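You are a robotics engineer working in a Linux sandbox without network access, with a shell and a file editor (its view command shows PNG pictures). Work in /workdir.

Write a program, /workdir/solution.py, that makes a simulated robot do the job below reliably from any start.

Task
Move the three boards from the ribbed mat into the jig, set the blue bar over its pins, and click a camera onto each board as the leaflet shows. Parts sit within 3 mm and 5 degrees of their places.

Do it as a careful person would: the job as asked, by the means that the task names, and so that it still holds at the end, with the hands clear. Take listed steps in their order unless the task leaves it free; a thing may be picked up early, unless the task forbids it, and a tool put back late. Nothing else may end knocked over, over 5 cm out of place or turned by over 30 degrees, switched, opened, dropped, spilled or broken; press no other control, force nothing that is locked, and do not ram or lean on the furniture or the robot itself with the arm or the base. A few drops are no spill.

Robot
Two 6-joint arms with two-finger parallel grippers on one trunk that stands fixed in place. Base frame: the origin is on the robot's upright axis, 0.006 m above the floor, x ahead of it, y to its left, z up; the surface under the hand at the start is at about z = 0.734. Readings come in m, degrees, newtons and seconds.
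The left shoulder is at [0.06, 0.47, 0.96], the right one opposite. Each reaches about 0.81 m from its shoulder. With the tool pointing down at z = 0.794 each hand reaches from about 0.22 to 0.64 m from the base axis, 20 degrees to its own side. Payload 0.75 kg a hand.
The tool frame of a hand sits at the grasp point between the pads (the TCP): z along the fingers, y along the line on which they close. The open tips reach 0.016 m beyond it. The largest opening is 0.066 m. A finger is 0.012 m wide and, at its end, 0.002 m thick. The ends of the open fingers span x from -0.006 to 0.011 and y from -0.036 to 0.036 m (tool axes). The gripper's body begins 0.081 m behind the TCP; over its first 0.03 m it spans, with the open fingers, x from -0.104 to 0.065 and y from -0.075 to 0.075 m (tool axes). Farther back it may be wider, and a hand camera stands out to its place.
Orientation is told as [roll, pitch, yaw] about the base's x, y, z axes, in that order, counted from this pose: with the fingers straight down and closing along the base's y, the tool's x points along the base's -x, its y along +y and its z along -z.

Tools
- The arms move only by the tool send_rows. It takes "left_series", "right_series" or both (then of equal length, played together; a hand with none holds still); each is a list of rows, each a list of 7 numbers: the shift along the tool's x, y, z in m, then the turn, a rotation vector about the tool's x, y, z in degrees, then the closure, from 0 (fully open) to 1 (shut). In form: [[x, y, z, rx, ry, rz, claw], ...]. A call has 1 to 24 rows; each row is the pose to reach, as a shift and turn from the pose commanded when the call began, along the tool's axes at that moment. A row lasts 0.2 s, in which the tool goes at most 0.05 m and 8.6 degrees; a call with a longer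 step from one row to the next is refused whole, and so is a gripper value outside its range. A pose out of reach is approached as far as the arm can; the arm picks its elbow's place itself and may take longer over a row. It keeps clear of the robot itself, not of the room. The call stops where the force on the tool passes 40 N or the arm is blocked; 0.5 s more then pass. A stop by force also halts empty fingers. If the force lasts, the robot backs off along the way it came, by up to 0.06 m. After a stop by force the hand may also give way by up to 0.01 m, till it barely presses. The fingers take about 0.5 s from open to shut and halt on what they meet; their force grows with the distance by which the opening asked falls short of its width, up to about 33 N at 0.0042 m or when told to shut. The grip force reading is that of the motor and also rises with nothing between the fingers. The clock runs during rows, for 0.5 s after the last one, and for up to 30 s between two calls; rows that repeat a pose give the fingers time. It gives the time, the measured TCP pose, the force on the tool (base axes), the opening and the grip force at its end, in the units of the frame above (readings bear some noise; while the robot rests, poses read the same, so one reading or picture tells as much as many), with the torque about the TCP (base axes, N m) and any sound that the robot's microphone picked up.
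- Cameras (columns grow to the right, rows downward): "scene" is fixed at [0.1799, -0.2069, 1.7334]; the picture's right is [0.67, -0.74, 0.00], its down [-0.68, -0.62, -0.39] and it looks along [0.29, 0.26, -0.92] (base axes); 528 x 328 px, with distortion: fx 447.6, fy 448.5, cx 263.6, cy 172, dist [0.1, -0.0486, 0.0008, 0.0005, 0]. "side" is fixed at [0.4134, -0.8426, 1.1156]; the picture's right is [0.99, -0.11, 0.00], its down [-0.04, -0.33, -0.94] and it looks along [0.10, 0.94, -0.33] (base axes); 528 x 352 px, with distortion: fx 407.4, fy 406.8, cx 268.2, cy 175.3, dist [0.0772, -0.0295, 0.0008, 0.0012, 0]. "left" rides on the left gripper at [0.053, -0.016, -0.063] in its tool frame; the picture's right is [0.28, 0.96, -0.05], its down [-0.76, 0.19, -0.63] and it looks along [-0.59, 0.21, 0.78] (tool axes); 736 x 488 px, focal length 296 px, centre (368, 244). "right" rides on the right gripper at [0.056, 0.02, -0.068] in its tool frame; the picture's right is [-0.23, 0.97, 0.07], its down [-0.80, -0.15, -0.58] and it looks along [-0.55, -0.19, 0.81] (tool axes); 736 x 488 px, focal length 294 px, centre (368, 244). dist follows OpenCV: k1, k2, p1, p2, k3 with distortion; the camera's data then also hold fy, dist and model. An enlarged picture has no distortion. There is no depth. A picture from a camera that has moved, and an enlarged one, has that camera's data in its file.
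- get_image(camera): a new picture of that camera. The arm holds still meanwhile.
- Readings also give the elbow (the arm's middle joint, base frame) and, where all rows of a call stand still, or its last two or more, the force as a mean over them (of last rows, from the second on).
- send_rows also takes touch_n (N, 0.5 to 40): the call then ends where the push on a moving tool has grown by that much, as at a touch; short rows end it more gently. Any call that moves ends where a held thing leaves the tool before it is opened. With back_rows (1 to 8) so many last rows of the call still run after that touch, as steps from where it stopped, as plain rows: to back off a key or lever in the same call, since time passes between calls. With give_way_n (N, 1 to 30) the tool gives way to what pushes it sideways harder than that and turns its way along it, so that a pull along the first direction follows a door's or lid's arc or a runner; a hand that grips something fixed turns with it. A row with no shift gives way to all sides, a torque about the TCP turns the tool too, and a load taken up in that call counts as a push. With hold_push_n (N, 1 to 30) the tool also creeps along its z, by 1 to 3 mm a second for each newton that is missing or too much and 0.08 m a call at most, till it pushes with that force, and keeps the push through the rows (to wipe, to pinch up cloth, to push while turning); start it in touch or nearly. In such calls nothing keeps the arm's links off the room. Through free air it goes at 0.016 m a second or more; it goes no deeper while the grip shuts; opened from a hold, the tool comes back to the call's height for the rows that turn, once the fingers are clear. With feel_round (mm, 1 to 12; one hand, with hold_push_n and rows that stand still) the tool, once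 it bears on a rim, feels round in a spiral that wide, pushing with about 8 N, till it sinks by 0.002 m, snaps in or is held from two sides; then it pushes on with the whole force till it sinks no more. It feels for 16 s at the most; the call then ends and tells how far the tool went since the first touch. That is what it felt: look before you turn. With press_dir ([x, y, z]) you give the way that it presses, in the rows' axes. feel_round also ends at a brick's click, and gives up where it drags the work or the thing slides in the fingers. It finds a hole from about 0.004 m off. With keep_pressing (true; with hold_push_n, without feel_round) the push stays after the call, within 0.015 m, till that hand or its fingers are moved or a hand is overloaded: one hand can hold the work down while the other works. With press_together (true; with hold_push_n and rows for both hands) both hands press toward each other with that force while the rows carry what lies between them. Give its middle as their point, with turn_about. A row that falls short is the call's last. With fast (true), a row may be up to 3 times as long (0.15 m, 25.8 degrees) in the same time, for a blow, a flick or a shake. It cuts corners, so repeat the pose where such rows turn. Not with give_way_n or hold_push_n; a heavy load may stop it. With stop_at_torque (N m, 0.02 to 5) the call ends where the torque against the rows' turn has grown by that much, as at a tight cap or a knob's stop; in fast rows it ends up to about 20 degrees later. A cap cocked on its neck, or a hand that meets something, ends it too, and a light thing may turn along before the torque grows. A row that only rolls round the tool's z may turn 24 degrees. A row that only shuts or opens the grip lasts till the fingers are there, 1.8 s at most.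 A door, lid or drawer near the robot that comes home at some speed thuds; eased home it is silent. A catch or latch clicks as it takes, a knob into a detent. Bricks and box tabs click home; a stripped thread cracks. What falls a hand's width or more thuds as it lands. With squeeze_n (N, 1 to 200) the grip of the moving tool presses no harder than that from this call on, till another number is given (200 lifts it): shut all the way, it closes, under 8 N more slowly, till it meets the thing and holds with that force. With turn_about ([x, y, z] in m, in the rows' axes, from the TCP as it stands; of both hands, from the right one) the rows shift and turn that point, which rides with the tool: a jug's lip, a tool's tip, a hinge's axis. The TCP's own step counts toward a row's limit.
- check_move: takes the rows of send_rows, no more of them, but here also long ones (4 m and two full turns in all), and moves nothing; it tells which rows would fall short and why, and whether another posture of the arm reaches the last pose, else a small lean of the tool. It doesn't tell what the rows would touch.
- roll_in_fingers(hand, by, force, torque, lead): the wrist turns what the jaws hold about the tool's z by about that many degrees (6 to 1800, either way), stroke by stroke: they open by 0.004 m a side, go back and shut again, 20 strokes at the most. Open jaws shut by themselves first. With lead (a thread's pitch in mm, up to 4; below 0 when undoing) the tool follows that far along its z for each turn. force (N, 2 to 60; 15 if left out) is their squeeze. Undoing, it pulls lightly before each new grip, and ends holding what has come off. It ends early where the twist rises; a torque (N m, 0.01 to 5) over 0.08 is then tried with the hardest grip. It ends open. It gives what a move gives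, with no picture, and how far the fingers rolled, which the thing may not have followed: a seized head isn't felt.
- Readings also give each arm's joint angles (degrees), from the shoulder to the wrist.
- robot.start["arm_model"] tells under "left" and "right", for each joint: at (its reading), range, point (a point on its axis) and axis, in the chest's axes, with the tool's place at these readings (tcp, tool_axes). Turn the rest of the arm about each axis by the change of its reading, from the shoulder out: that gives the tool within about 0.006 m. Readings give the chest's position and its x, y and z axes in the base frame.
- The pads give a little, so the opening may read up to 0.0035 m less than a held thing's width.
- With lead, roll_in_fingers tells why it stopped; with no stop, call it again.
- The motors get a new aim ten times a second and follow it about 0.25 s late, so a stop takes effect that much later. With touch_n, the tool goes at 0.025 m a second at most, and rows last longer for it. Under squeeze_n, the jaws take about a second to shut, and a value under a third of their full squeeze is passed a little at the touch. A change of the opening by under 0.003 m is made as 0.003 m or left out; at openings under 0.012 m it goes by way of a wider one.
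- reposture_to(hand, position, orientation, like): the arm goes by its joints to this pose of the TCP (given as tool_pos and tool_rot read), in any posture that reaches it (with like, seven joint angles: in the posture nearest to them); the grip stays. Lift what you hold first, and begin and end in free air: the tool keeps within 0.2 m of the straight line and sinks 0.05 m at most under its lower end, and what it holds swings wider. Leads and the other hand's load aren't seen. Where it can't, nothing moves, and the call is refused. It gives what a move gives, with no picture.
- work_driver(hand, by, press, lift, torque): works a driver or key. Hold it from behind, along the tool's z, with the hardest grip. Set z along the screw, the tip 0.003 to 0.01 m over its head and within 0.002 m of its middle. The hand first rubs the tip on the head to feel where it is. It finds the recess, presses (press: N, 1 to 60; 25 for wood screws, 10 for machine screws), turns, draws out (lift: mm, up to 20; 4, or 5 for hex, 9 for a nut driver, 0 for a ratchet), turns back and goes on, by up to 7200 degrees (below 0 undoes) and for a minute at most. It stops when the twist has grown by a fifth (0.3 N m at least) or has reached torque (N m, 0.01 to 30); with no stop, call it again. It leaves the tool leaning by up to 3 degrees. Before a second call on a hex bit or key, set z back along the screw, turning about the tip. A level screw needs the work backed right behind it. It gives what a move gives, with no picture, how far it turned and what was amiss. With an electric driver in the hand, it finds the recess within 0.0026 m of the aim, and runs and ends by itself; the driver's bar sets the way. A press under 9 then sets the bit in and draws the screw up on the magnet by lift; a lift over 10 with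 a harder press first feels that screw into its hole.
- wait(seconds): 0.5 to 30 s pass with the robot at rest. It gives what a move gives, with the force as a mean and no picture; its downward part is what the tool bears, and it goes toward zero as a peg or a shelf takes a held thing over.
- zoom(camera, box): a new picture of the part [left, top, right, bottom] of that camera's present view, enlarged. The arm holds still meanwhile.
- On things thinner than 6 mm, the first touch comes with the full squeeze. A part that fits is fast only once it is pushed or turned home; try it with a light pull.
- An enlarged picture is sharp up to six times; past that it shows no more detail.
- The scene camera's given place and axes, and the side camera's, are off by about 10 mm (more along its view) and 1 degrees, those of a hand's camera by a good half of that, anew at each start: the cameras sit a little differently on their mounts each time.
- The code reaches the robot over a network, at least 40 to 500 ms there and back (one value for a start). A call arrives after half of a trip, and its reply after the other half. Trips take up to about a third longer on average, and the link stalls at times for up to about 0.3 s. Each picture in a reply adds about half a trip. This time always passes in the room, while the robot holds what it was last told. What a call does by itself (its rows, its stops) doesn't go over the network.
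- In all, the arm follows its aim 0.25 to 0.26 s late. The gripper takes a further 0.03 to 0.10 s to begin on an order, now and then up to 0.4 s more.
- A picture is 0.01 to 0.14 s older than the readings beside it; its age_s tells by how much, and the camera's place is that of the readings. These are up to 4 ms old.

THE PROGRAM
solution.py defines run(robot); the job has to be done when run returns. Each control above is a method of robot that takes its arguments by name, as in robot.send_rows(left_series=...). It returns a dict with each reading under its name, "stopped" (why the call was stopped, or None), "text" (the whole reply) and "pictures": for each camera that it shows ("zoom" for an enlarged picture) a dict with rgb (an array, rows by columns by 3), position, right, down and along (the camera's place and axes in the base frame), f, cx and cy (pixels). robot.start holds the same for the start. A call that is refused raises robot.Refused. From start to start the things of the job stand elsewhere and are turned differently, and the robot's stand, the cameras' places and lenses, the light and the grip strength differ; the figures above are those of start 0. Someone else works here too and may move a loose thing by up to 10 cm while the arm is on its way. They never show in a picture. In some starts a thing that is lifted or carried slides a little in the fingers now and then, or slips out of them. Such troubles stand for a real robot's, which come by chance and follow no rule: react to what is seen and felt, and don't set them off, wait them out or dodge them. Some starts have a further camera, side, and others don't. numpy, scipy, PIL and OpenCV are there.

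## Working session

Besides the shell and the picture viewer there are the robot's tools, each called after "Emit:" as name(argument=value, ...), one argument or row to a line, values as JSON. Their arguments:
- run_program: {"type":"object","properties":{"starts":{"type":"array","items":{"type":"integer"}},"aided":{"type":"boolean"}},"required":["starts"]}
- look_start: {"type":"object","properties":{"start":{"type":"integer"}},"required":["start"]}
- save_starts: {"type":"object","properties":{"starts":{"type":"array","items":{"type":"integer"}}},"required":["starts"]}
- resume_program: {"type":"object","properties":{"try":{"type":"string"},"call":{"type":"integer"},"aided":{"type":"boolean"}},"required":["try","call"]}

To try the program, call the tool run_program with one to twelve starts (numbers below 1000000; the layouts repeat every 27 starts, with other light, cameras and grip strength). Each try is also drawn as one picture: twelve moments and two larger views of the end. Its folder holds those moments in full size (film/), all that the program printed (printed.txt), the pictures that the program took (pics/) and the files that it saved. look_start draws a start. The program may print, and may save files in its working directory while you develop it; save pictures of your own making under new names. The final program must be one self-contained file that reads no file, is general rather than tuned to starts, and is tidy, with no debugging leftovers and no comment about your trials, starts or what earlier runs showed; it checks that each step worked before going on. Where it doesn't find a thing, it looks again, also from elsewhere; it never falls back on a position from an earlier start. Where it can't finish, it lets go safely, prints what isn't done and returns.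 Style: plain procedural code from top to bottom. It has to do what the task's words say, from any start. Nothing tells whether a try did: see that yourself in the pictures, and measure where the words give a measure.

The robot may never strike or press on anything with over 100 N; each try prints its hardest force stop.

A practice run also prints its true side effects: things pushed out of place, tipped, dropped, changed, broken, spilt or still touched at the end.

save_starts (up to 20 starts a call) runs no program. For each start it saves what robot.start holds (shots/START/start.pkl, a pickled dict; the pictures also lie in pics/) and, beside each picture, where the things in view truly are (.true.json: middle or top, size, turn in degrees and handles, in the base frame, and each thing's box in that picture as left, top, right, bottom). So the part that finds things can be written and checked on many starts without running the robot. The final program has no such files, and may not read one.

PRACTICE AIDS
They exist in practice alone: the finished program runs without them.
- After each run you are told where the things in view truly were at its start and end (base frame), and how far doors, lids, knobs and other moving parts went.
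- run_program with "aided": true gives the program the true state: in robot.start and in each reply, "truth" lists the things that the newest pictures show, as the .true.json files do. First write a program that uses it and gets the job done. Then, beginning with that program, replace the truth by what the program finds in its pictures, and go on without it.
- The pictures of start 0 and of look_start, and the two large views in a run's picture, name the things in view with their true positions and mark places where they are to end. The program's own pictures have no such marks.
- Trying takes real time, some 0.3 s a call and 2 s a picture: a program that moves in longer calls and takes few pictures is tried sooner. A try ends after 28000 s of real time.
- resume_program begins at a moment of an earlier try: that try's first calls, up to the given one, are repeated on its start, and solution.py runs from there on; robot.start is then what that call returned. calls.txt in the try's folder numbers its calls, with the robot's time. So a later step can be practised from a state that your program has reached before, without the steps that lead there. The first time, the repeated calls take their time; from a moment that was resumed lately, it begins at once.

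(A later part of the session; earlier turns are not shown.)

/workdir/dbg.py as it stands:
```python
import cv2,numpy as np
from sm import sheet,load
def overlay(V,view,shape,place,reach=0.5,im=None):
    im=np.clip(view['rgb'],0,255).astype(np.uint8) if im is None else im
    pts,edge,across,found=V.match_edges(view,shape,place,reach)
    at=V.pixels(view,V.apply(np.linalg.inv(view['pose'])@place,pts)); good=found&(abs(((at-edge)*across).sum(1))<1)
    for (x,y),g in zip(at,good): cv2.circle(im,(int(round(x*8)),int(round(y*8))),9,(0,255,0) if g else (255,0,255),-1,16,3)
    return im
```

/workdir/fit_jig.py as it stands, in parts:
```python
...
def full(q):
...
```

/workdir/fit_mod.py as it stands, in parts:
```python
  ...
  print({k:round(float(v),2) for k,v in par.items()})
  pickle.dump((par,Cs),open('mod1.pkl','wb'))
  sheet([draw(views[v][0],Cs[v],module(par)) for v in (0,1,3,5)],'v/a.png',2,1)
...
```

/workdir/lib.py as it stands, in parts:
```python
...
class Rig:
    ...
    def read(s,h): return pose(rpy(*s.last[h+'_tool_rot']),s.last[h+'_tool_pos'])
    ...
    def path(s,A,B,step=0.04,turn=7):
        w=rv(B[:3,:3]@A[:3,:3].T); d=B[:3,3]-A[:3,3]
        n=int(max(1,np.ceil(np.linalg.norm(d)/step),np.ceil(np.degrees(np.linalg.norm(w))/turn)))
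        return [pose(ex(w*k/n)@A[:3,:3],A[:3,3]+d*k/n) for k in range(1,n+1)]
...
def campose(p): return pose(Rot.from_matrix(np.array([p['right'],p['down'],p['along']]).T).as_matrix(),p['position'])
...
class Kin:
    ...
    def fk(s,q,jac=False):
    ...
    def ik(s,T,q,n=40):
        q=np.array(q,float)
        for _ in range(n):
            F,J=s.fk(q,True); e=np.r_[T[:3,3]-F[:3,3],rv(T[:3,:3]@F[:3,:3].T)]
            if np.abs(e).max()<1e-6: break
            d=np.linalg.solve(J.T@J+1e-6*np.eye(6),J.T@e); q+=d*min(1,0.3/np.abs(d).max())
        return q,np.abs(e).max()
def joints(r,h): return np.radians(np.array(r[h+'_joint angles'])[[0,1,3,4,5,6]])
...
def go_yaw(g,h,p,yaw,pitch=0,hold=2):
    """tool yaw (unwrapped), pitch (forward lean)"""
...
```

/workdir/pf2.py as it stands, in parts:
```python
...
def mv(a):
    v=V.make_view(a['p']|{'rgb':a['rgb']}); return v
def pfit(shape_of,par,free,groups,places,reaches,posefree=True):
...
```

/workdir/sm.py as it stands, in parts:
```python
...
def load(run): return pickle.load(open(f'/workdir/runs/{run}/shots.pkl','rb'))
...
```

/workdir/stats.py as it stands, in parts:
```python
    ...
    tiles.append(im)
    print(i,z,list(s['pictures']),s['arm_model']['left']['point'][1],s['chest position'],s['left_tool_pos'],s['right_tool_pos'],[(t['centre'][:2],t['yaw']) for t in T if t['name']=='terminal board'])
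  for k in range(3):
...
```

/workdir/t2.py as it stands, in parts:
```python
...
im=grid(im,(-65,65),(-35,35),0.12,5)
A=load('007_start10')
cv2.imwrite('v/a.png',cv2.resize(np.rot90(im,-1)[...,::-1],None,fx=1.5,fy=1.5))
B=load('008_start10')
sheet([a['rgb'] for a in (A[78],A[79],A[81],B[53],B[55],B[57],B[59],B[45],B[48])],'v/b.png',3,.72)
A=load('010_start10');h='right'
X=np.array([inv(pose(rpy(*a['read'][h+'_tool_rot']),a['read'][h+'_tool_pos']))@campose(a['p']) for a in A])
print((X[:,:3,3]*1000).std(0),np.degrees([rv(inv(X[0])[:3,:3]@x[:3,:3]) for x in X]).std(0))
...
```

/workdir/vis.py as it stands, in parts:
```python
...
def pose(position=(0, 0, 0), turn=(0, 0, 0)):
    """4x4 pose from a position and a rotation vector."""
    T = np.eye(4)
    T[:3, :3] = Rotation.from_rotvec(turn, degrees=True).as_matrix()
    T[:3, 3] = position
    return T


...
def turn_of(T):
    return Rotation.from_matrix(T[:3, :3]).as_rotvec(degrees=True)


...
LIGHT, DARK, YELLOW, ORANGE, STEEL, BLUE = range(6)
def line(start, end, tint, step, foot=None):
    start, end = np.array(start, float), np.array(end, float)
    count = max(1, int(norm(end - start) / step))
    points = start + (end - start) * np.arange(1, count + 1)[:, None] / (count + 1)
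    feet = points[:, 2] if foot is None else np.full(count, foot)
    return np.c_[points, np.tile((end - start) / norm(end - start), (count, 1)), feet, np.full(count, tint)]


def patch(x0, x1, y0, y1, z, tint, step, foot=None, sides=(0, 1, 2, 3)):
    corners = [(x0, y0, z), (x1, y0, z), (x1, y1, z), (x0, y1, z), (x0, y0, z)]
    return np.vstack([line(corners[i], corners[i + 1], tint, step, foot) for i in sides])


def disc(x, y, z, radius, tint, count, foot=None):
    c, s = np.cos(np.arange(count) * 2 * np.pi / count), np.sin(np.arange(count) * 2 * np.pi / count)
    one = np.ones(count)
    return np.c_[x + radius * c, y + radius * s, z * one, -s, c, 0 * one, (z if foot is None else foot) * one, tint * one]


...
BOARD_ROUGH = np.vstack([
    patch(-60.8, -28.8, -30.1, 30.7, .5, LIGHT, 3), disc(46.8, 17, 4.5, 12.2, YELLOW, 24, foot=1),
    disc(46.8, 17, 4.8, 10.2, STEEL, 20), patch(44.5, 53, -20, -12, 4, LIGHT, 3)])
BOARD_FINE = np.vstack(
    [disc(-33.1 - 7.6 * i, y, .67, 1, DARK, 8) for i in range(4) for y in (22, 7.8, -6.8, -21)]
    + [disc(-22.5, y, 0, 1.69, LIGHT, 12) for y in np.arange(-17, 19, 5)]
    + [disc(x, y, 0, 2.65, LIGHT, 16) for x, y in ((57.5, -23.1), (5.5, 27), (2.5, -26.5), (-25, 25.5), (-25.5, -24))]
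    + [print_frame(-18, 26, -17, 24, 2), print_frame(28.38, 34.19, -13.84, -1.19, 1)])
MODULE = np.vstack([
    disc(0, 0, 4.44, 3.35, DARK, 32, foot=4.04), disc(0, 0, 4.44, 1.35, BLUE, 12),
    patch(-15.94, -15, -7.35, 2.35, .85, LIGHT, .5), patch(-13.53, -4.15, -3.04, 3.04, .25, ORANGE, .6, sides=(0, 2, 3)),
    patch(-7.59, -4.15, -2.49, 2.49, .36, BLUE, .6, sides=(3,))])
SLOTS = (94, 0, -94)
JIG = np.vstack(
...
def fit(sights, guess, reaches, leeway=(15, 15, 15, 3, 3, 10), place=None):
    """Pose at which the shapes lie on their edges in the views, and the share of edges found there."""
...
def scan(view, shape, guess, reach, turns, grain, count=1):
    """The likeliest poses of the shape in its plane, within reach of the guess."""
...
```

View /workdir/v/a.png

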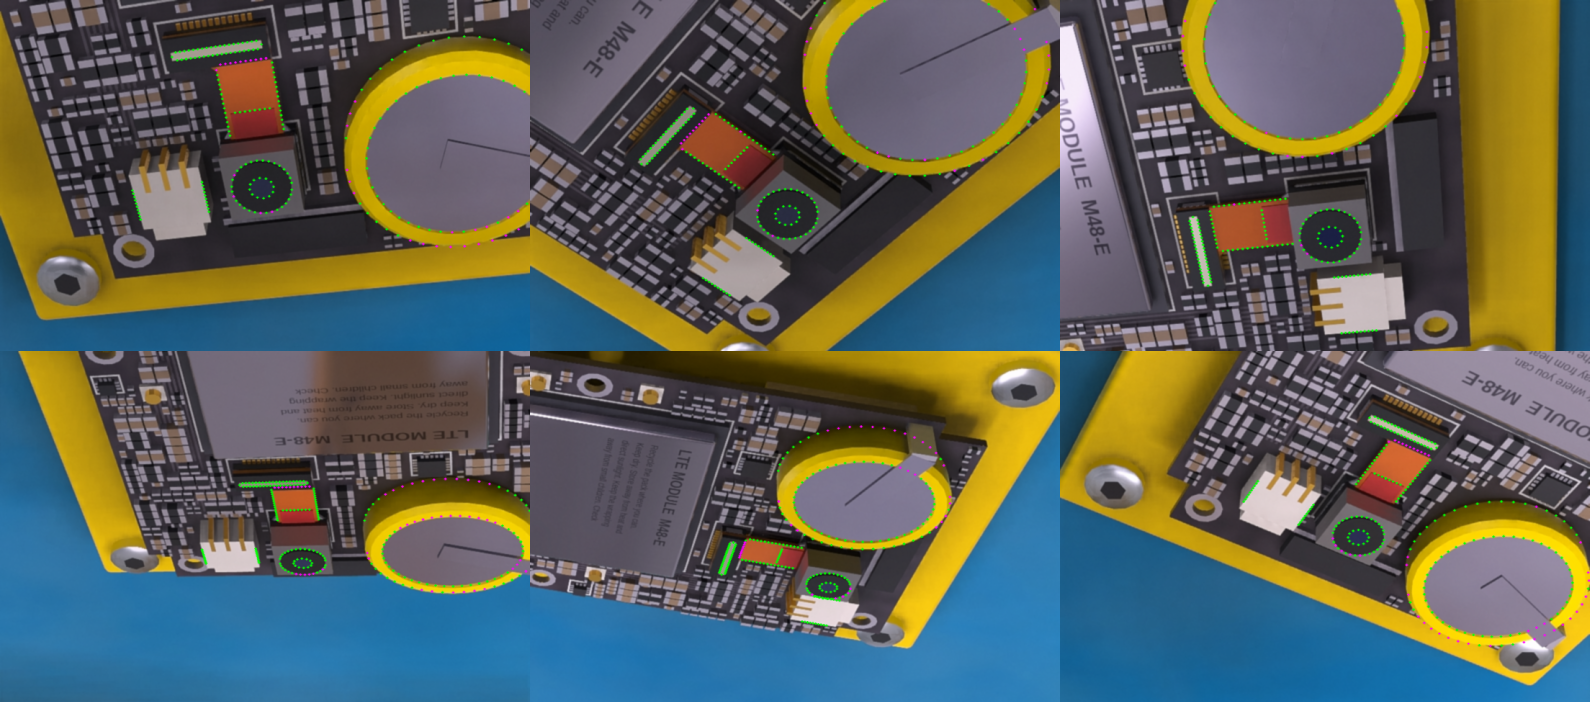

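```bash
cd /workdir
python3 - <<'E'
import re
s=open('/workdir/vis.py').read()
s=s.replace("disc(46.8, 17, 4.5, 12.2, YELLOW, 24, foot=1),\n    disc(46.8, 17, 4.8, 10.2, STEEL, 20), patch(44.5, 53, -20, -12, 4, LIGHT, 3)","disc(46.5, 16.5, 4.5, 12.1, YELLOW, 24, foot=.6),\n    disc(46.5, 16.5, 4.75, 9.85, STEEL, 20), patch(45, 53.5, -20.1, -11.9, 3.6, LIGHT, 3)")
open('/workdir/vis.py','w').write(s)
E
cat > t.py <<'E'
from pf2 import *
import pickle, lib
np.set_printoptions(suppress=True,precision=2,linewidth=200)
A=load('007_start10'); B=load('008_start10')
places=pickle.load(open('places.pkl','rb'))
vs=[]
for k in range(6):
    v=mv(B[3*k+2]); v['pose']=inv(places[6+k])@v['pose']; vs.append(v)
_,Cs=pickle.load(open('mod1.pkl','rb'))
groups=[vs]+[[mv(A[i])] for i in range(31,44,2)]; pl=[pose((46.84,-5,1.34))]+[g[0]['pose']@inv(C) for g,C in zip(groups[1:],Cs)]
par=dict(lr=3.35,lz=4.44,lf=4.04,br=1.35,s0=-15.94,s1=-15,s2=-7.35,s3=2.35,sz=.85,f=3.04,fz=.25,r0=-7.59,rz=.36,p1=-13.53)
def sh(q): return np.vstack([disc(0,0,q['lz'],q['lr'],DARK,64,foot=q['lf']),disc(0,0,q['lz'],q['br'],BLUE,24),patch(q['s0'],q['s1'],q['s2'],q['s3'],q['sz'],LIGHT,.23),
  patch(-13.3,-5,-q['f'],q['f'],q['fz'],ORANGE,.3,sides=(0,2)),line((q['r0'],2.3,q['rz']),(q['r0'],-2.3,q['rz']),BLUE,.3),line((q['p1'],-2.8,q['sz']),(q['p1'],2.8,q['sz']),STEEL,.3,foot=q['fz'])])
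par,pl=pfit(sh,par,[k for k in par if k!='lz'],groups,pl,[.4,.3,.2,.2,.15,.15]); print(pl[0][:3,3],turn_of(pl[0]))
for v in vs:
    P,q=fit([(v,sh(par))],pl[0],[.3,.2,.2],leeway=(3,3,3,.1,.1,1)); print(q,P[:3,3])
A=load('010_start10'); s=pickle.load(open('shots/10/start.pkl','rb')); h='right'; K=lib.Kin(s['arm_model'][h])
X=np.mean([inv(lib.pose(lib.rpy(*a['read'][h+'_tool_rot']),a['read'][h+'_tool_pos']))@lib.campose(a['p']) for a in A],0); X[:3,:3]=Rotation.from_matrix(X[:3,:3]).as_matrix()
q0=A[0]['q']; S0=None; F=np.vstack([BOARD_FINE,BOARD_ROUGH[-60:]]); S=pose([526,-626,754],[0,0,-8.3]); rows=[]
for a in A:
    v=mv(a); best=(0,0)
    for dz in ((-4,-2,0,2,4) if S0 is None else (0,)):
        (P,sc),=scan(v,F,S@pose((0,0,dz)),8,[0],.3); P,q=fit([(v,F)],S,[1,.7,.5,.3,.3,.2],place=P)
        if q>best[0]: best=(q,P)
    qual,S=best
    if S0 is None: S0=S
    Tt=S0@inv(S)@v['pose']; Tt[:3,3]/=1000; Tt=Tt@inv(X); qt,_=K.ik(Tt,q0); q=lib.joints(a['read'],h)
    print(round(qual,2),np.degrees(a['q']-q0),np.degrees(q-q0),np.degrees(qt-q0),1000*(Tt[:3,3]-a['read'][h+'_tool_pos']))
    rows.append(np.degrees([a['q']-q0,q-q0,qt-q0]))
rows=np.array(rows); im=np.full((800,1200,3),255,np.uint8)
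for j in range(6):
    k=(120 if j<3 else 45); o=np.array([200+400*(j%3),220+400*(j//3)]); cv2.line(im,tuple(o-[150,-150]),tuple(o+[150,-150]),(200,200,200))
    for c,col in ((1,(255,0,0)),(2,(0,0,255))): cv2.polylines(im,[np.int32(np.c_[rows[:,0,j],-rows[:,c,j]]*k+o)],False,col,1,16)
cv2.imwrite('v/a.png',im)
E
python3 t.py
```

```text
0.4 3463 0.17 | 0.3 3467 0.14 | 0.2 3459 0.13 | 0.2 3462 0.13 | 0.15 3461 0.13 | 0.15 3460 0.13 | 
{'lr': 3.27, 'lz': 4.44, 'lf': 4.0, 'br': 1.33, 's0': -15.86, 's1': -14.91, 's2': -7.4, 's3': 2.37, 'sz': 0.79, 'f': 3.02, 'fz': 0.26, 'r0': -7.53, 'rz': 0.37, 'p1': -13.5}
[46.77 -5.02  1.35] [-0.12  0.25 -0.06]
0.9962546816479401 [46.81 -5.02  1.27]
0.9850187265917603 [46.77 -5.01  1.38]
0.9887640449438202 [46.78 -4.97  1.42]
1.0 [46.71 -5.04  1.39]
0.9887640449438202 [46.74 -4.81  1.49]
0.9887640449438202 [46.76 -5.    1.32]
0.71 [0. 0. 0. 0. 0. 0.] [ 0.36 -0.07  0.92 -0.08  0.56  0.28] [ 0.38 -0.03  0.96 -0.04  0.53  0.31] [ 0.36 -0.07 -0.05]
0.66 [ 0.1  0.1 -0.1  0.3 -0.3  0.3] [ 0.36  0.33  0.22 -0.08  0.76  0.48] [ 0.42  0.39  0.02 -0.13  0.98  0.79] [0.36 0.27 0.09]
0.65 [ 0.2  0.2 -0.2  0.6 -0.6  0.6] [0.36 0.33 0.12 0.12 0.06 0.58] [ 0.41  0.3   0.24  0.12 -0.27  0.87] [0.44 0.4  0.13]
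0.66 [ 0.3  0.3 -0.3  0.9 -0.9  0.9] [0.36 0.43 0.02 0.42 0.36 0.88] [0.42 0.31 0.21 0.35 0.22 1.15] [-0.11  0.43  0.13]
0.66 [ 0.4  0.4 -0.4  1.2 -1.2  1.2] [ 0.36  0.43  0.02  0.92 -0.24  1.18] [ 0.41  0.48 -0.1   0.93 -0.14  1.42] [0.53 0.16 0.1 ]
0.66 [ 0.5  0.5 -0.5  1.5 -1.5  1.5] [ 0.46  0.53 -0.08  1.32 -0.44  1.58] [ 0.5   0.57 -0.22  1.32 -0.2   1.87] [0.38 0.64 0.07]
0.69 [ 0.6  0.6 -0.6  1.8 -1.8  1.8] [ 0.56  0.73 -0.48  1.42 -0.44  1.78] [ 0.57  0.73 -0.46  1.61 -0.43  1.81] [-0.08  0.83  0.3 ]
0.61 [ 0.7  0.7 -0.7  2.1 -2.1  2.1] [ 0.56  1.03 -0.78  1.82 -0.54  1.98] [ 0.61  0.99 -0.62  1.89 -0.64  2.21] [-0.08  0.72 -0.03]
0.64 [ 0.8  0.8 -0.8  2.4 -2.4  2.4] [ 0.66  1.03 -0.78  1.82 -1.04  2.48] [ 0.71  0.99 -0.63  1.96 -1.17  2.68] [ 0.    0.79 -0.23]
0.63 [ 0.9  0.9 -0.9  2.7 -2.7  2.7] [ 0.76  1.13 -0.98  2.12 -1.14  2.88] [ 0.84  1.02 -0.82  2.36 -1.24  3.09] [-0.02  0.92  0.16]
0.61 [ 1.  1. -1.  3. -3.  3.] [ 0.86  1.13 -0.98  2.52 -1.34  3.28] [ 0.89  1.1  -0.93  2.72 -1.31  3.48] [-0.33  0.94 -0.14]
0.61 [ 0.9  0.9 -0.9  2.7 -2.7  2.7] [ 0.86  1.13 -0.98  2.52 -1.64  3.18] [ 0.91  1.11 -0.95  2.46 -1.39  3.51] [-0.99  1.09 -0.42]
0.61 [ 0.8  0.8 -0.8  2.4 -2.4  2.4] [ 0.86  1.13 -0.98  2.22 -1.24  3.18] [ 0.88  1.09 -0.92  2.39 -1.21  3.39] [-0.09  0.85 -0.11]
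0.62 [ 0.7  0.7 -0.7  2.1 -2.1  2.1] [ 0.86  1.13 -0.98  2.22 -1.04  2.28] [ 0.89  1.09 -0.92  2.06 -1.03  2.5 ] [-0.42  0.41 -0.26]
0.62 [ 0.6  0.6 -0.6  1.8 -1.8  1.8] [ 0.86  1.13 -0.78  1.62 -0.94  2.28] [ 0.88  1.07 -0.65  1.59 -1.    2.44] [-0.48  0.69 -0.1 ]
0.61 [ 0.5  0.5 -0.5  1.5 -1.5  1.5] [ 0.86  1.13 -0.68  1.42 -0.84  1.98] [ 0.87  1.03 -0.4   1.6  -1.04  2.08] [-0.04  0.67  0.08]
0.63 [ 0.4  0.4 -0.4  1.2 -1.2  1.2] [ 0.86  1.13 -0.38  1.42 -0.54  1.38] [ 0.81  0.98 -0.06  1.74 -0.86  1.29] [-0.4   0.66  0.03]
0.67 [ 0.3  0.3 -0.3  0.9 -0.9  0.9] [ 0.76  1.13 -0.18  0.92 -0.24  1.38] [ 0.77  1.19 -0.37  0.78  0.29  1.77] [-1.06  0.15 -0.29]
0.64 [ 0.2  0.2 -0.2  0.6 -0.6  0.6] [ 0.66  1.13 -0.18  0.52  0.36  1.18] [ 0.73  1.1  -0.17  0.49  0.39  1.39] [-0.18  0.31  0.16]
0.61 [ 0.1  0.1 -0.1  0.3 -0.3  0.3] [ 0.66  1.13 -0.18  0.12  0.76  0.78] [ 0.69  1.13 -0.18  0.1   0.78  0.86] [ 0.    0.29 -0.26]
0.63 [0. 0. 0. 0. 0. 0.] [ 0.36  1.13 -0.18  0.12  0.86  0.38] [ 0.43  1.16 -0.25 -0.03  0.95  0.51] [-0.07  0.33 -0.34]
0.69 [-0.1 -0.1  0.1 -0.3  0.3 -0.3] [ 0.36  1.13 -0.18 -0.28  1.46 -0.02] [ 0.45  1.17 -0.25 -0.52  1.48  0.29] [ 0.11  0.04 -0.11]
0.69 [-0.2 -0.2  0.2 -0.6  0.6 -0.6] [ 0.26  1.13 -0.18 -0.78  2.06 -0.32] [ 0.33  1.16 -0.18 -1.06  1.99 -0.14] [ 0.37 -0.38 -0.14]
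0.68 [-0.3 -0.3  0.3 -0.9  0.9 -0.9] [ 0.26  1.13 -0.08 -1.18  1.86 -0.32] [ 0.29  1.15 -0.07 -1.38  1.81 -0.19] [ 0.27 -0.27 -0.07]
0.69 [-0.4 -0.4  0.4 -1.2  1.2 -1.2] [ 0.16  1.13  0.02 -1.28  2.16 -0.52] [ 0.14  1.15 -0.   -1.34  2.08 -0.43] [ 0.09 -0.25 -0.2 ]
0.77 [-0.5 -0.5  0.5 -1.5  1.5 -1.5] [-0.04  0.73  0.62 -1.38  2.26 -1.22] [ 0.03  0.86  0.38 -1.89  2.93 -0.62] [-1.24 -0.1  -0.33]
0.78 [-0.6 -0.6  0.6 -1.8  1.8 -1.8] [-0.14  0.73  0.62 -1.68  2.86 -1.72] [-0.15  0.78  0.59 -1.9   2.74 -1.58] [ 0.05 -0.64  0.19]
0.78 [-0.7 -0.7  0.7 -2.1  2.1 -2.1] [-0.24  0.63  0.82 -1.98  2.86 -1.82] [-0.16  0.66  0.63 -2.39  2.96 -1.33] [ 0.13 -0.36  0.16]
0.78 [-0.8 -0.8  0.8 -2.4  2.4 -2.4] [-0.24  0.63  0.92 -2.78  3.06 -1.82] [-0.4   0.58  0.93 -2.54  3.15 -2.11] [-0.43 -0.5  -0.03]
0.79 [-0.9 -0.9  0.9 -2.7  2.7 -2.7] [-0.44  0.53  0.92 -2.68  3.56 -2.42] [-0.36  0.66  0.71 -3.24  3.73 -1.84] [ 0.07 -0.85  0.23]
0.79 [-1. -1.  1. -3.  3. -3.] [-0.44  0.43  1.02 -3.08  3.66 -2.42] [-0.53  0.43  1.   -3.31  3.46 -2.15] [ 0.18 -1.32  0.51]
0.79 [-0.9 -0.9  0.9 -2.7  2.7 -2.7] [-0.54  0.43  1.02 -3.18  3.76 -2.42] [-0.5   0.46  0.91 -3.52  3.76 -2.02] [ 0.36 -0.73  0.38]
0.76 [-0.8 -0.8  0.8 -2.4  2.4 -2.4] [-0.54  0.43  1.02 -2.78  3.56 -2.42] [-0.57  0.42  1.05 -2.84  3.22 -2.32] [ 0.77 -0.59  0.33]
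0.76 [-0.7 -0.7  0.7 -2.1  2.1 -2.1] [-0.54  0.43  1.02 -2.28  3.16 -2.42] [-0.57  0.42  1.05 -2.37  2.88 -2.33] [ 0.4  -0.6   0.06]
0.78 [-0.6 -0.6  0.6 -1.8  1.8 -1.8] [-0.54  0.43  1.02 -1.98  2.96 -1.92] [-0.5   0.47  0.91 -2.21  2.88 -1.63] [ 0.32 -0.48  0.1 ]
0.77 [-0.5 -0.5  0.5 -1.5  1.5 -1.5] [-0.54  0.43  0.72 -1.58  2.76 -1.82] [-0.53  0.46  0.64 -1.73  2.65 -1.66] [ 0.43 -0.48  0.26]
0.72 [-0.4 -0.4  0.4 -1.2  1.2 -1.2] [-0.54  0.43  0.62 -1.28  2.16 -1.62] [-0.54  0.48  0.61 -1.31  2.06 -1.57] [ 0.51 -0.3   0.19]
0.73 [-0.3 -0.3  0.3 -0.9  0.9 -0.9] [-0.54  0.43  0.52 -1.18  2.36 -1.12] [-0.48  0.49  0.39 -1.33  2.27 -0.99] [ 0.64 -0.18  0.22]
0.7 [-0.2 -0.2  0.2 -0.6  0.6 -0.6] [-0.34  0.43  0.52 -0.88  1.46 -0.62] [-0.28  0.51  0.37 -1.    1.45 -0.5 ] [ 0.54 -0.06 -0.05]
0.71 [-0.1 -0.1  0.1 -0.3  0.3 -0.3] [-0.14  0.43  0.42 -0.78  1.36 -0.02] [-0.04  0.49  0.35 -0.96  1.37  0.19] [ 0.6   0.21 -0.07]
0.7 [0. 0. 0. 0. 0. 0.] [-0.14  0.43  0.22 -0.38  1.36 -0.02] [-0.01  0.5   0.08 -0.53  1.3   0.25] [0.96 0.09 0.18]
```

View /workdir/v/a.png

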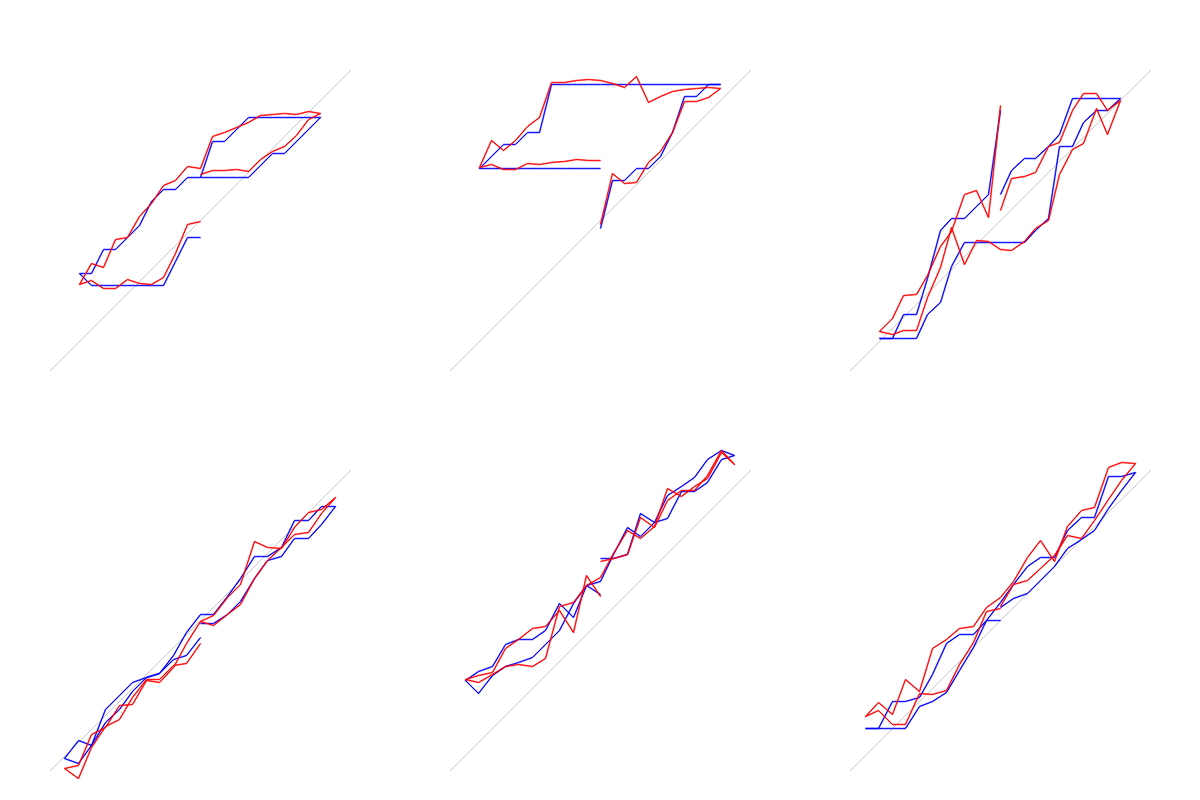

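```bash
cd /workdir && python3 - <<'E'
s=open('/workdir/vis.py').read()
a=s.index("MODULE = np"); b=s.index("SLOTS =")
s=s[:a]+'''MODULE = np.vstack([
    disc(0, 0, 4.44, 3.27, DARK, 36, foot=4), disc(0, 0, 4.44, 1.33, BLUE, 12),
    patch(-15.86, -14.91, -7.4, 2.37, .79, LIGHT, .45), patch(-13.3, -5, -3.02, 3.02, .26, ORANGE, .6, sides=(0, 2)),
    line((-7.53, 2.3, .37), (-7.53, -2.3, .37), BLUE, .6), line((-13.5, -2.8, .79), (-13.5, 2.8, .79), STEEL, .6, foot=.26)])
'''+s[b:]
open('/workdir/vis.py','w').write(s)
E
cat > solution.py <<'E'
import sys,os; sys.path.insert(0,'/workdir')
from lib import *
def run(robot):
    g=Rig(robot); h='right'
    K=Kin(robot.start['arm_model'][h])
    go_yaw(g,h,[0.45,-0.45,0.9],0)
    go_yaw(g,h,[0.55,-0.2,0.85],0,15,hold=3)
    T0=g.cmd[h].copy(); q0,e=K.ik(T0,joints(g.last,h)); print(np.degrees(q0))
    np.set_printoptions(suppress=True,precision=2,linewidth=200)
    def show(tag): r=g.last; print(tag,r['time'],np.degrees(joints(r,h)-q0),1000*(r[h+'_tool_pos']-T0[:3,3]))
    def sh(d): return pose(np.eye(3),np.array(d)/1000)@T0
    for i in range(8): g.rows(h,[T0]*4); show('same')
    for i in range(6):
        g.rows(h,g.path(T0,sh([0,0,20]),.005)+g.path(sh([0,0,20]),T0,.005)+[T0]*4); show('down')
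    for i in range(6):
        g.rows(h,g.path(T0,sh([0,0,20]),.01)+g.path(sh([0,0,20]),T0,.0015)+[T0]*4); show('slow')
    for i in range(1,16): g.rows(h,[sh([.3*i,0,0])]*5); show(f'x{.3*i:.1f}')
    g.rows(h,[T0]*5); show('0')
    for i in range(1,16): g.rows(h,[K.fk(q0+np.radians([0,0,0,0,.1*i,0]))]*5); show(f'j5 {.1*i:.1f}')
    for i in range(1,12): g.rows(h,[K.fk(q0+np.radians([0,0,0,.1*i,1.5,0]))]*5); show(f'j4 {.1*i:.1f}')
E
```

```text
(no output)
```

Emit:
run_program(
  starts=[10],
)

```text
start 10: the program ran to its end; ended at 151 s after 64 calls; force stops 0; side effects: none; picture: runs/011_start10/film.png
truly, at the start (base frame, m): terminal board middle [0.471, 0.2, 0.758], turned 89.0 degrees; terminal board middle [0.457, 0.1, 0.758], turned 87.0 degrees; terminal board middle [0.474, -0.005, 0.758], turned 106.0 degrees; hold-down bar middle [0.243, -0.226, 0.747], turned -107.0 degrees; scanner camera module middle [0.499, -0.463, 0.755], turned -61.0 degrees; scanner camera module middle [0.519, -0.505, 0.755], turned -63.0 degrees; scanner camera module middle [0.546, -0.438, 0.755], turned 112.0 degrees; scanner camera module middle [0.562, -0.485, 0.755], turned 118.0 degrees; third receipt printer middle [0.382, -0.03, 0.762], turned to -12.9 degrees (shut 0.0, open 40.0); second receipt printer middle [0.361, 0.106, 0.762], turned to -12.9 degrees (shut 0.0, open 40.0); first receipt printer middle [0.375, 0.203, 0.762], turned to -12.9 degrees (shut 0.0, open 40.0); ribbed foam mat middle [0.501, 0.104, 0.745], turned -86.0 degrees; module rest middle [0.532, -0.472, 0.746], turned -65.0 degrees
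truly, at the end (base frame, m): terminal board middle [0.471, 0.2, 0.758], turned 89.0 degrees; terminal board middle [0.457, 0.1, 0.758], turned 87.0 degrees; terminal board middle [0.474, -0.005, 0.758], turned 106.0 degrees; hold-down bar middle [0.243, -0.226, 0.747], turned -107.0 degrees; scanner camera module middle [0.499, -0.463, 0.755], turned -61.0 degrees; scanner camera module middle [0.519, -0.505, 0.755], turned -63.0 degrees; scanner camera module middle [0.546, -0.438, 0.755], turned 112.0 degrees; scanner camera module middle [0.562, -0.485, 0.755], turned 118.0 degrees; camera leaflet middle [0.779, -0.262, 0.871], turned -98.0 degrees; third receipt printer middle [0.382, -0.03, 0.762], turned to -12.9 degrees (shut 0.0, open 40.0); module rest middle [0.532, -0.472, 0.746], turned -65.0 degrees; second receipt printer middle [0.361, 0.106, 0.762], turned to -12.9 degrees (shut 0.0, open 40.0); ribbed foam mat middle [0.501, 0.104, 0.745], turned -86.0 degrees; first receipt printer middle [0.375, 0.203, 0.762], turned to -12.9 degrees (shut 0.0, open 40.0); carton of card readers middle [0.895, 0.031, 0.821], turned -103.0 degrees; carton of shield cans middle [0.896, 0.034, 0.766], turned -98.0 degrees
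truly, parts that move: third receipt printer turns from 0 (shut) to 40 (open) degrees: -12.9 at the start, -12.9 to -12.9 on the way, -12.9 at the end; second receipt printer turns from 0 (shut) to 40 (open) degrees: -12.9 at the start, -12.9 to -12.9 on the way, -12.9 at the end; first receipt printer turns from 0 (shut) to 40 (open) degrees: -12.9 at the start, -12.9 to -12.9 on the way, -12.9 at the end
33  0.32  1.13 -0.54] [-2.5 -2.5 -4.5]
x2.1 84.8 [-0.13  0.55 -0.33  0.32  1.13 -0.54] [-2.5 -2.5 -4.5]
x2.4 86.7 [-0.13  0.55 -0.33  0.32  1.13 -0.54] [-2.5 -2.5 -4.5]
x2.7 88.6 [-0.13  0.55 -0.33  0.32  1.13 -0.54] [-2.5 -2.5 -4.5]
x3.0 90.4 [-0.13  0.75 -0.53  0.32  1.23 -0.54] [-2.  -2.3 -5.2]
x3.3 92.4 [-0.13  0.95 -0.83  0.32  1.23 -0.54] [-1.1 -1.6 -5.7]
x3.6 94.2 [-0.13  0.95 -0.83  0.32  1.23 -0.54] [-1.1 -1.6 -5.7]
x3.9 96.1 [-0.13  1.05 -1.03  0.32  1.33 -0.54] [-0.6 -1.4 -5.3]
x4.2 98.0 [-0.13  1.05 -1.03  0.32  1.33 -0.54] [-0.6 -1.4 -5.3]
x4.5 99.9 [-0.13  1.05 -1.03  0.32  1.33 -0.54] [-0.6 -1.4 -5.3]
0 101.9 [-0.13  0.95 -0.63  0.32  1.13 -0.54] [-1.7 -1.8 -7. ]
j5 0.1 103.8 [-0.13  0.95 -0.63  0.32  1.13 -0.54] [-1.7 -1.8 -7. ]
j5 0.2 105.7 [-0.13  0.95 -0.33  0.32  1.03 -0.54] [-2.9 -2.8 -8.9]
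j5 0.3 107.6 [-0.13  0.95 -0.33  0.42  1.13 -0.54] [-3.6 -2.7 -9.1]
j5 0.4 109.5 [-0.13  0.95 -0.33  0.42  1.13 -0.54] [-3.6 -2.7 -9.1]
j5 0.5 111.4 [-0.13  0.95 -0.33  0.12  1.43 -0.44] [-4.  -3.9 -9. ]
j5 0.6 113.3 [-0.13  0.95 -0.33  0.12  1.43 -0.44] [-4.  -3.9 -9. ]
j5 0.7 115.2 [-0.13  0.95 -0.33  0.12  1.43 -0.44] [-4.  -3.9 -9. ]
j5 0.8 117.2 [-0.13  0.95 -0.33  0.22  1.73 -0.44] [-5.1 -4.4 -9.7]
j5 0.9 119.1 [-0.13  0.95 -0.33  0.22  1.73 -0.44] [-5.1 -4.5 -9.7]
j5 1.0 121.0 [-0.13  0.95 -0.33  0.32  2.03 -0.44] [-5.9 -4.5 -9.6]
j5 1.1 123.0 [-0.13  0.95 -0.33  0.32  1.93 -0.44] [-5.6 -4.3 -9.5]
j5 1.2 124.8 [-0.13  0.95 -0.13 -0.08  1.93 -0.14] [ -5.7  -5.9 -10.1]
j5 1.3 126.7 [-0.13  0.95 -0.13 -0.08  1.93 -0.14] [ -5.7  -5.9 -10.1]
j5 1.4 128.6 [-0.13  0.95 -0.13  0.02  2.03 -0.14] [ -6.1  -6.1 -10.2]
j5 1.5 130.5 [-0.13  0.95 -0.13  0.02  2.03 -0.14] [ -6.1  -6.1 -10.2]
j4 0.1 132.4 [-0.13  0.95 -0.13  0.02  2.13 -0.14] [ -6.5  -6.2 -10.2]
j4 0.2 134.3 [-0.13  0.95 -0.13  0.02  2.13 -0.14] [ -6.5  -6.2 -10.2]
j4 0.3 136.2 [-0.13  0.95  0.07  0.02  2.13 -0.14] [ -7.3  -6.8 -11.2]
j4 0.4 138.0 [-0.13  0.95 -0.03  0.72  2.93 -0.14] [-10.2  -6.1 -11.3]
j4 0.5 139.9 [-0.13  0.95 -0.03  0.72  2.93 -0.14] [-10.2  -6.1 -11.3]
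j4 0.6 141.8 [-0.13  0.95 -0.03  0.72  2.93 -0.14] [-10.2  -6.1 -11.3]
j4 0.7 143.7 [-0.13  0.95 -0.03  0.72  2.93 -0.14] [-10.2  -6.1 -11.3]
j4 0.8 145.6 [-0.13  0.95 -0.03  0.72  2.83 -0.14] [ -9.9  -5.9 -11.3]
j4 0.9 147.5 [-0.03  0.95 -0.03  0.82  2.63 -0.14] [ -9.7  -4.9 -11.4]
j4 1.0 149.3 [-0.03  0.95 -0.03  0.82  2.63 -0.14] [ -9.7  -4.9 -11.4]
j4 1.1 151.2 [-0.03  0.95 -0.03  0.82  2.63 -0.14] [ -9.7  -4.9 -11.4]
```

```bash
cd /workdir && head -30 runs/011_start10/printed.txt
```

```text
[31.63374232 39.35281116 72.43341277 -9.41868228 55.76791585 36.04435879]
same 6.9 [-0.13  0.15  0.27  0.32  1.13 -0.74] [-4.7 -3.6 -4.3]
same 8.6 [-0.13  0.15  0.27  0.32  1.13 -0.74] [-4.7 -3.6 -4.3]
same 10.2 [-0.13  0.15  0.27  0.32  1.13 -0.74] [-4.7 -3.6 -4.3]
same 11.9 [-0.13  0.15  0.27  0.32  1.13 -0.74] [-4.7 -3.6 -4.3]
same 13.7 [-0.13  0.15  0.27  0.32  1.13 -0.74] [-4.7 -3.6 -4.3]
same 15.4 [-0.13  0.15  0.27  0.32  1.13 -0.74] [-4.6 -3.6 -4.3]
same 17.1 [-0.13  0.15  0.27  0.32  1.13 -0.74] [-4.6 -3.6 -4.3]
same 18.7 [-0.13  0.15  0.27  0.32  1.13 -0.74] [-4.6 -3.6 -4.3]
down 22.4 [-0.13  0.35 -0.73  0.32  1.13 -0.74] [-0.6 -1.2 -1. ]
down 26.1 [-0.13  0.25 -0.23  0.32  0.93 -0.64] [-1.7 -1.9 -1.9]
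down 29.9 [-0.13  0.25 -0.93  0.32  1.43 -0.64] [-0.1 -1.   1. ]
down 33.5 [-0.13  0.55 -0.93  0.32  1.53 -0.64] [-0.5 -1.1 -1. ]
down 37.2 [-0.13  0.45 -0.43  0.32  1.03 -0.54] [-1.6 -1.8 -2.9]
down 40.9 [-0.13  0.45 -0.63  0.32  1.23 -0.54] [-1.1 -1.4 -1.9]
slow 46.0 [-0.13  0.45 -0.53  0.22  1.03 -0.44] [-1.2 -2.  -2.5]
slow 51.0 [-0.13  0.35 -0.63  0.32  1.13 -0.44] [-0.8 -1.  -0.2]
slow 56.1 [-0.13  0.35 -0.33  0.22  1.03 -0.44] [-1.7 -2.  -2.1]
slow 61.2 [-0.13  0.35 -0.63  0.32  1.23 -0.44] [-0.8 -1.4 -0.7]
slow 66.3 [-0.13  0.35 -0.63  0.32  1.13 -0.54] [-0.7 -1.2 -0.9]
slow 71.4 [-0.13  0.35 -0.33  0.32  1.03 -0.54] [-1.7 -2.  -2.3]
x0.3 73.4 [-0.13  0.35 -0.33  0.32  1.03 -0.54] [-1.7 -2.  -2.4]
x0.6 75.3 [-0.13  0.35 -0.33  0.32  1.03 -0.54] [-1.7 -2.  -2.4]
x0.9 77.2 [-0.13  0.35 -0.33  0.32  1.13 -0.54] [-2.  -2.4 -2.8]
x1.2 79.0 [-0.13  0.35 -0.33  0.32  1.13 -0.54] [-2.  -2.4 -2.8]
x1.5 80.9 [-0.13  0.55 -0.33  0.32  1.13 -0.54] [-2.5 -2.5 -4.5]
x1.8 82.7 [-0.13  0.55 -0.33  0.32  1.13 -0.54] [-2.5 -2.5 -4.5]
x2.1 84.8 [-0.13  0.55 -0.33  0.32  1.13 -0.54] [-2.5 -2.5 -4.5]
x2.4 86.7 [-0.13  0.55 -0.33  0.32  1.13 -0.54] [-2.5 -2.5 -4.5]
x2.7 88.6 [-0.13  0.55 -0.33  0.32  1.13 -0.54] [-2.5 -2.5 -4.5]
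```

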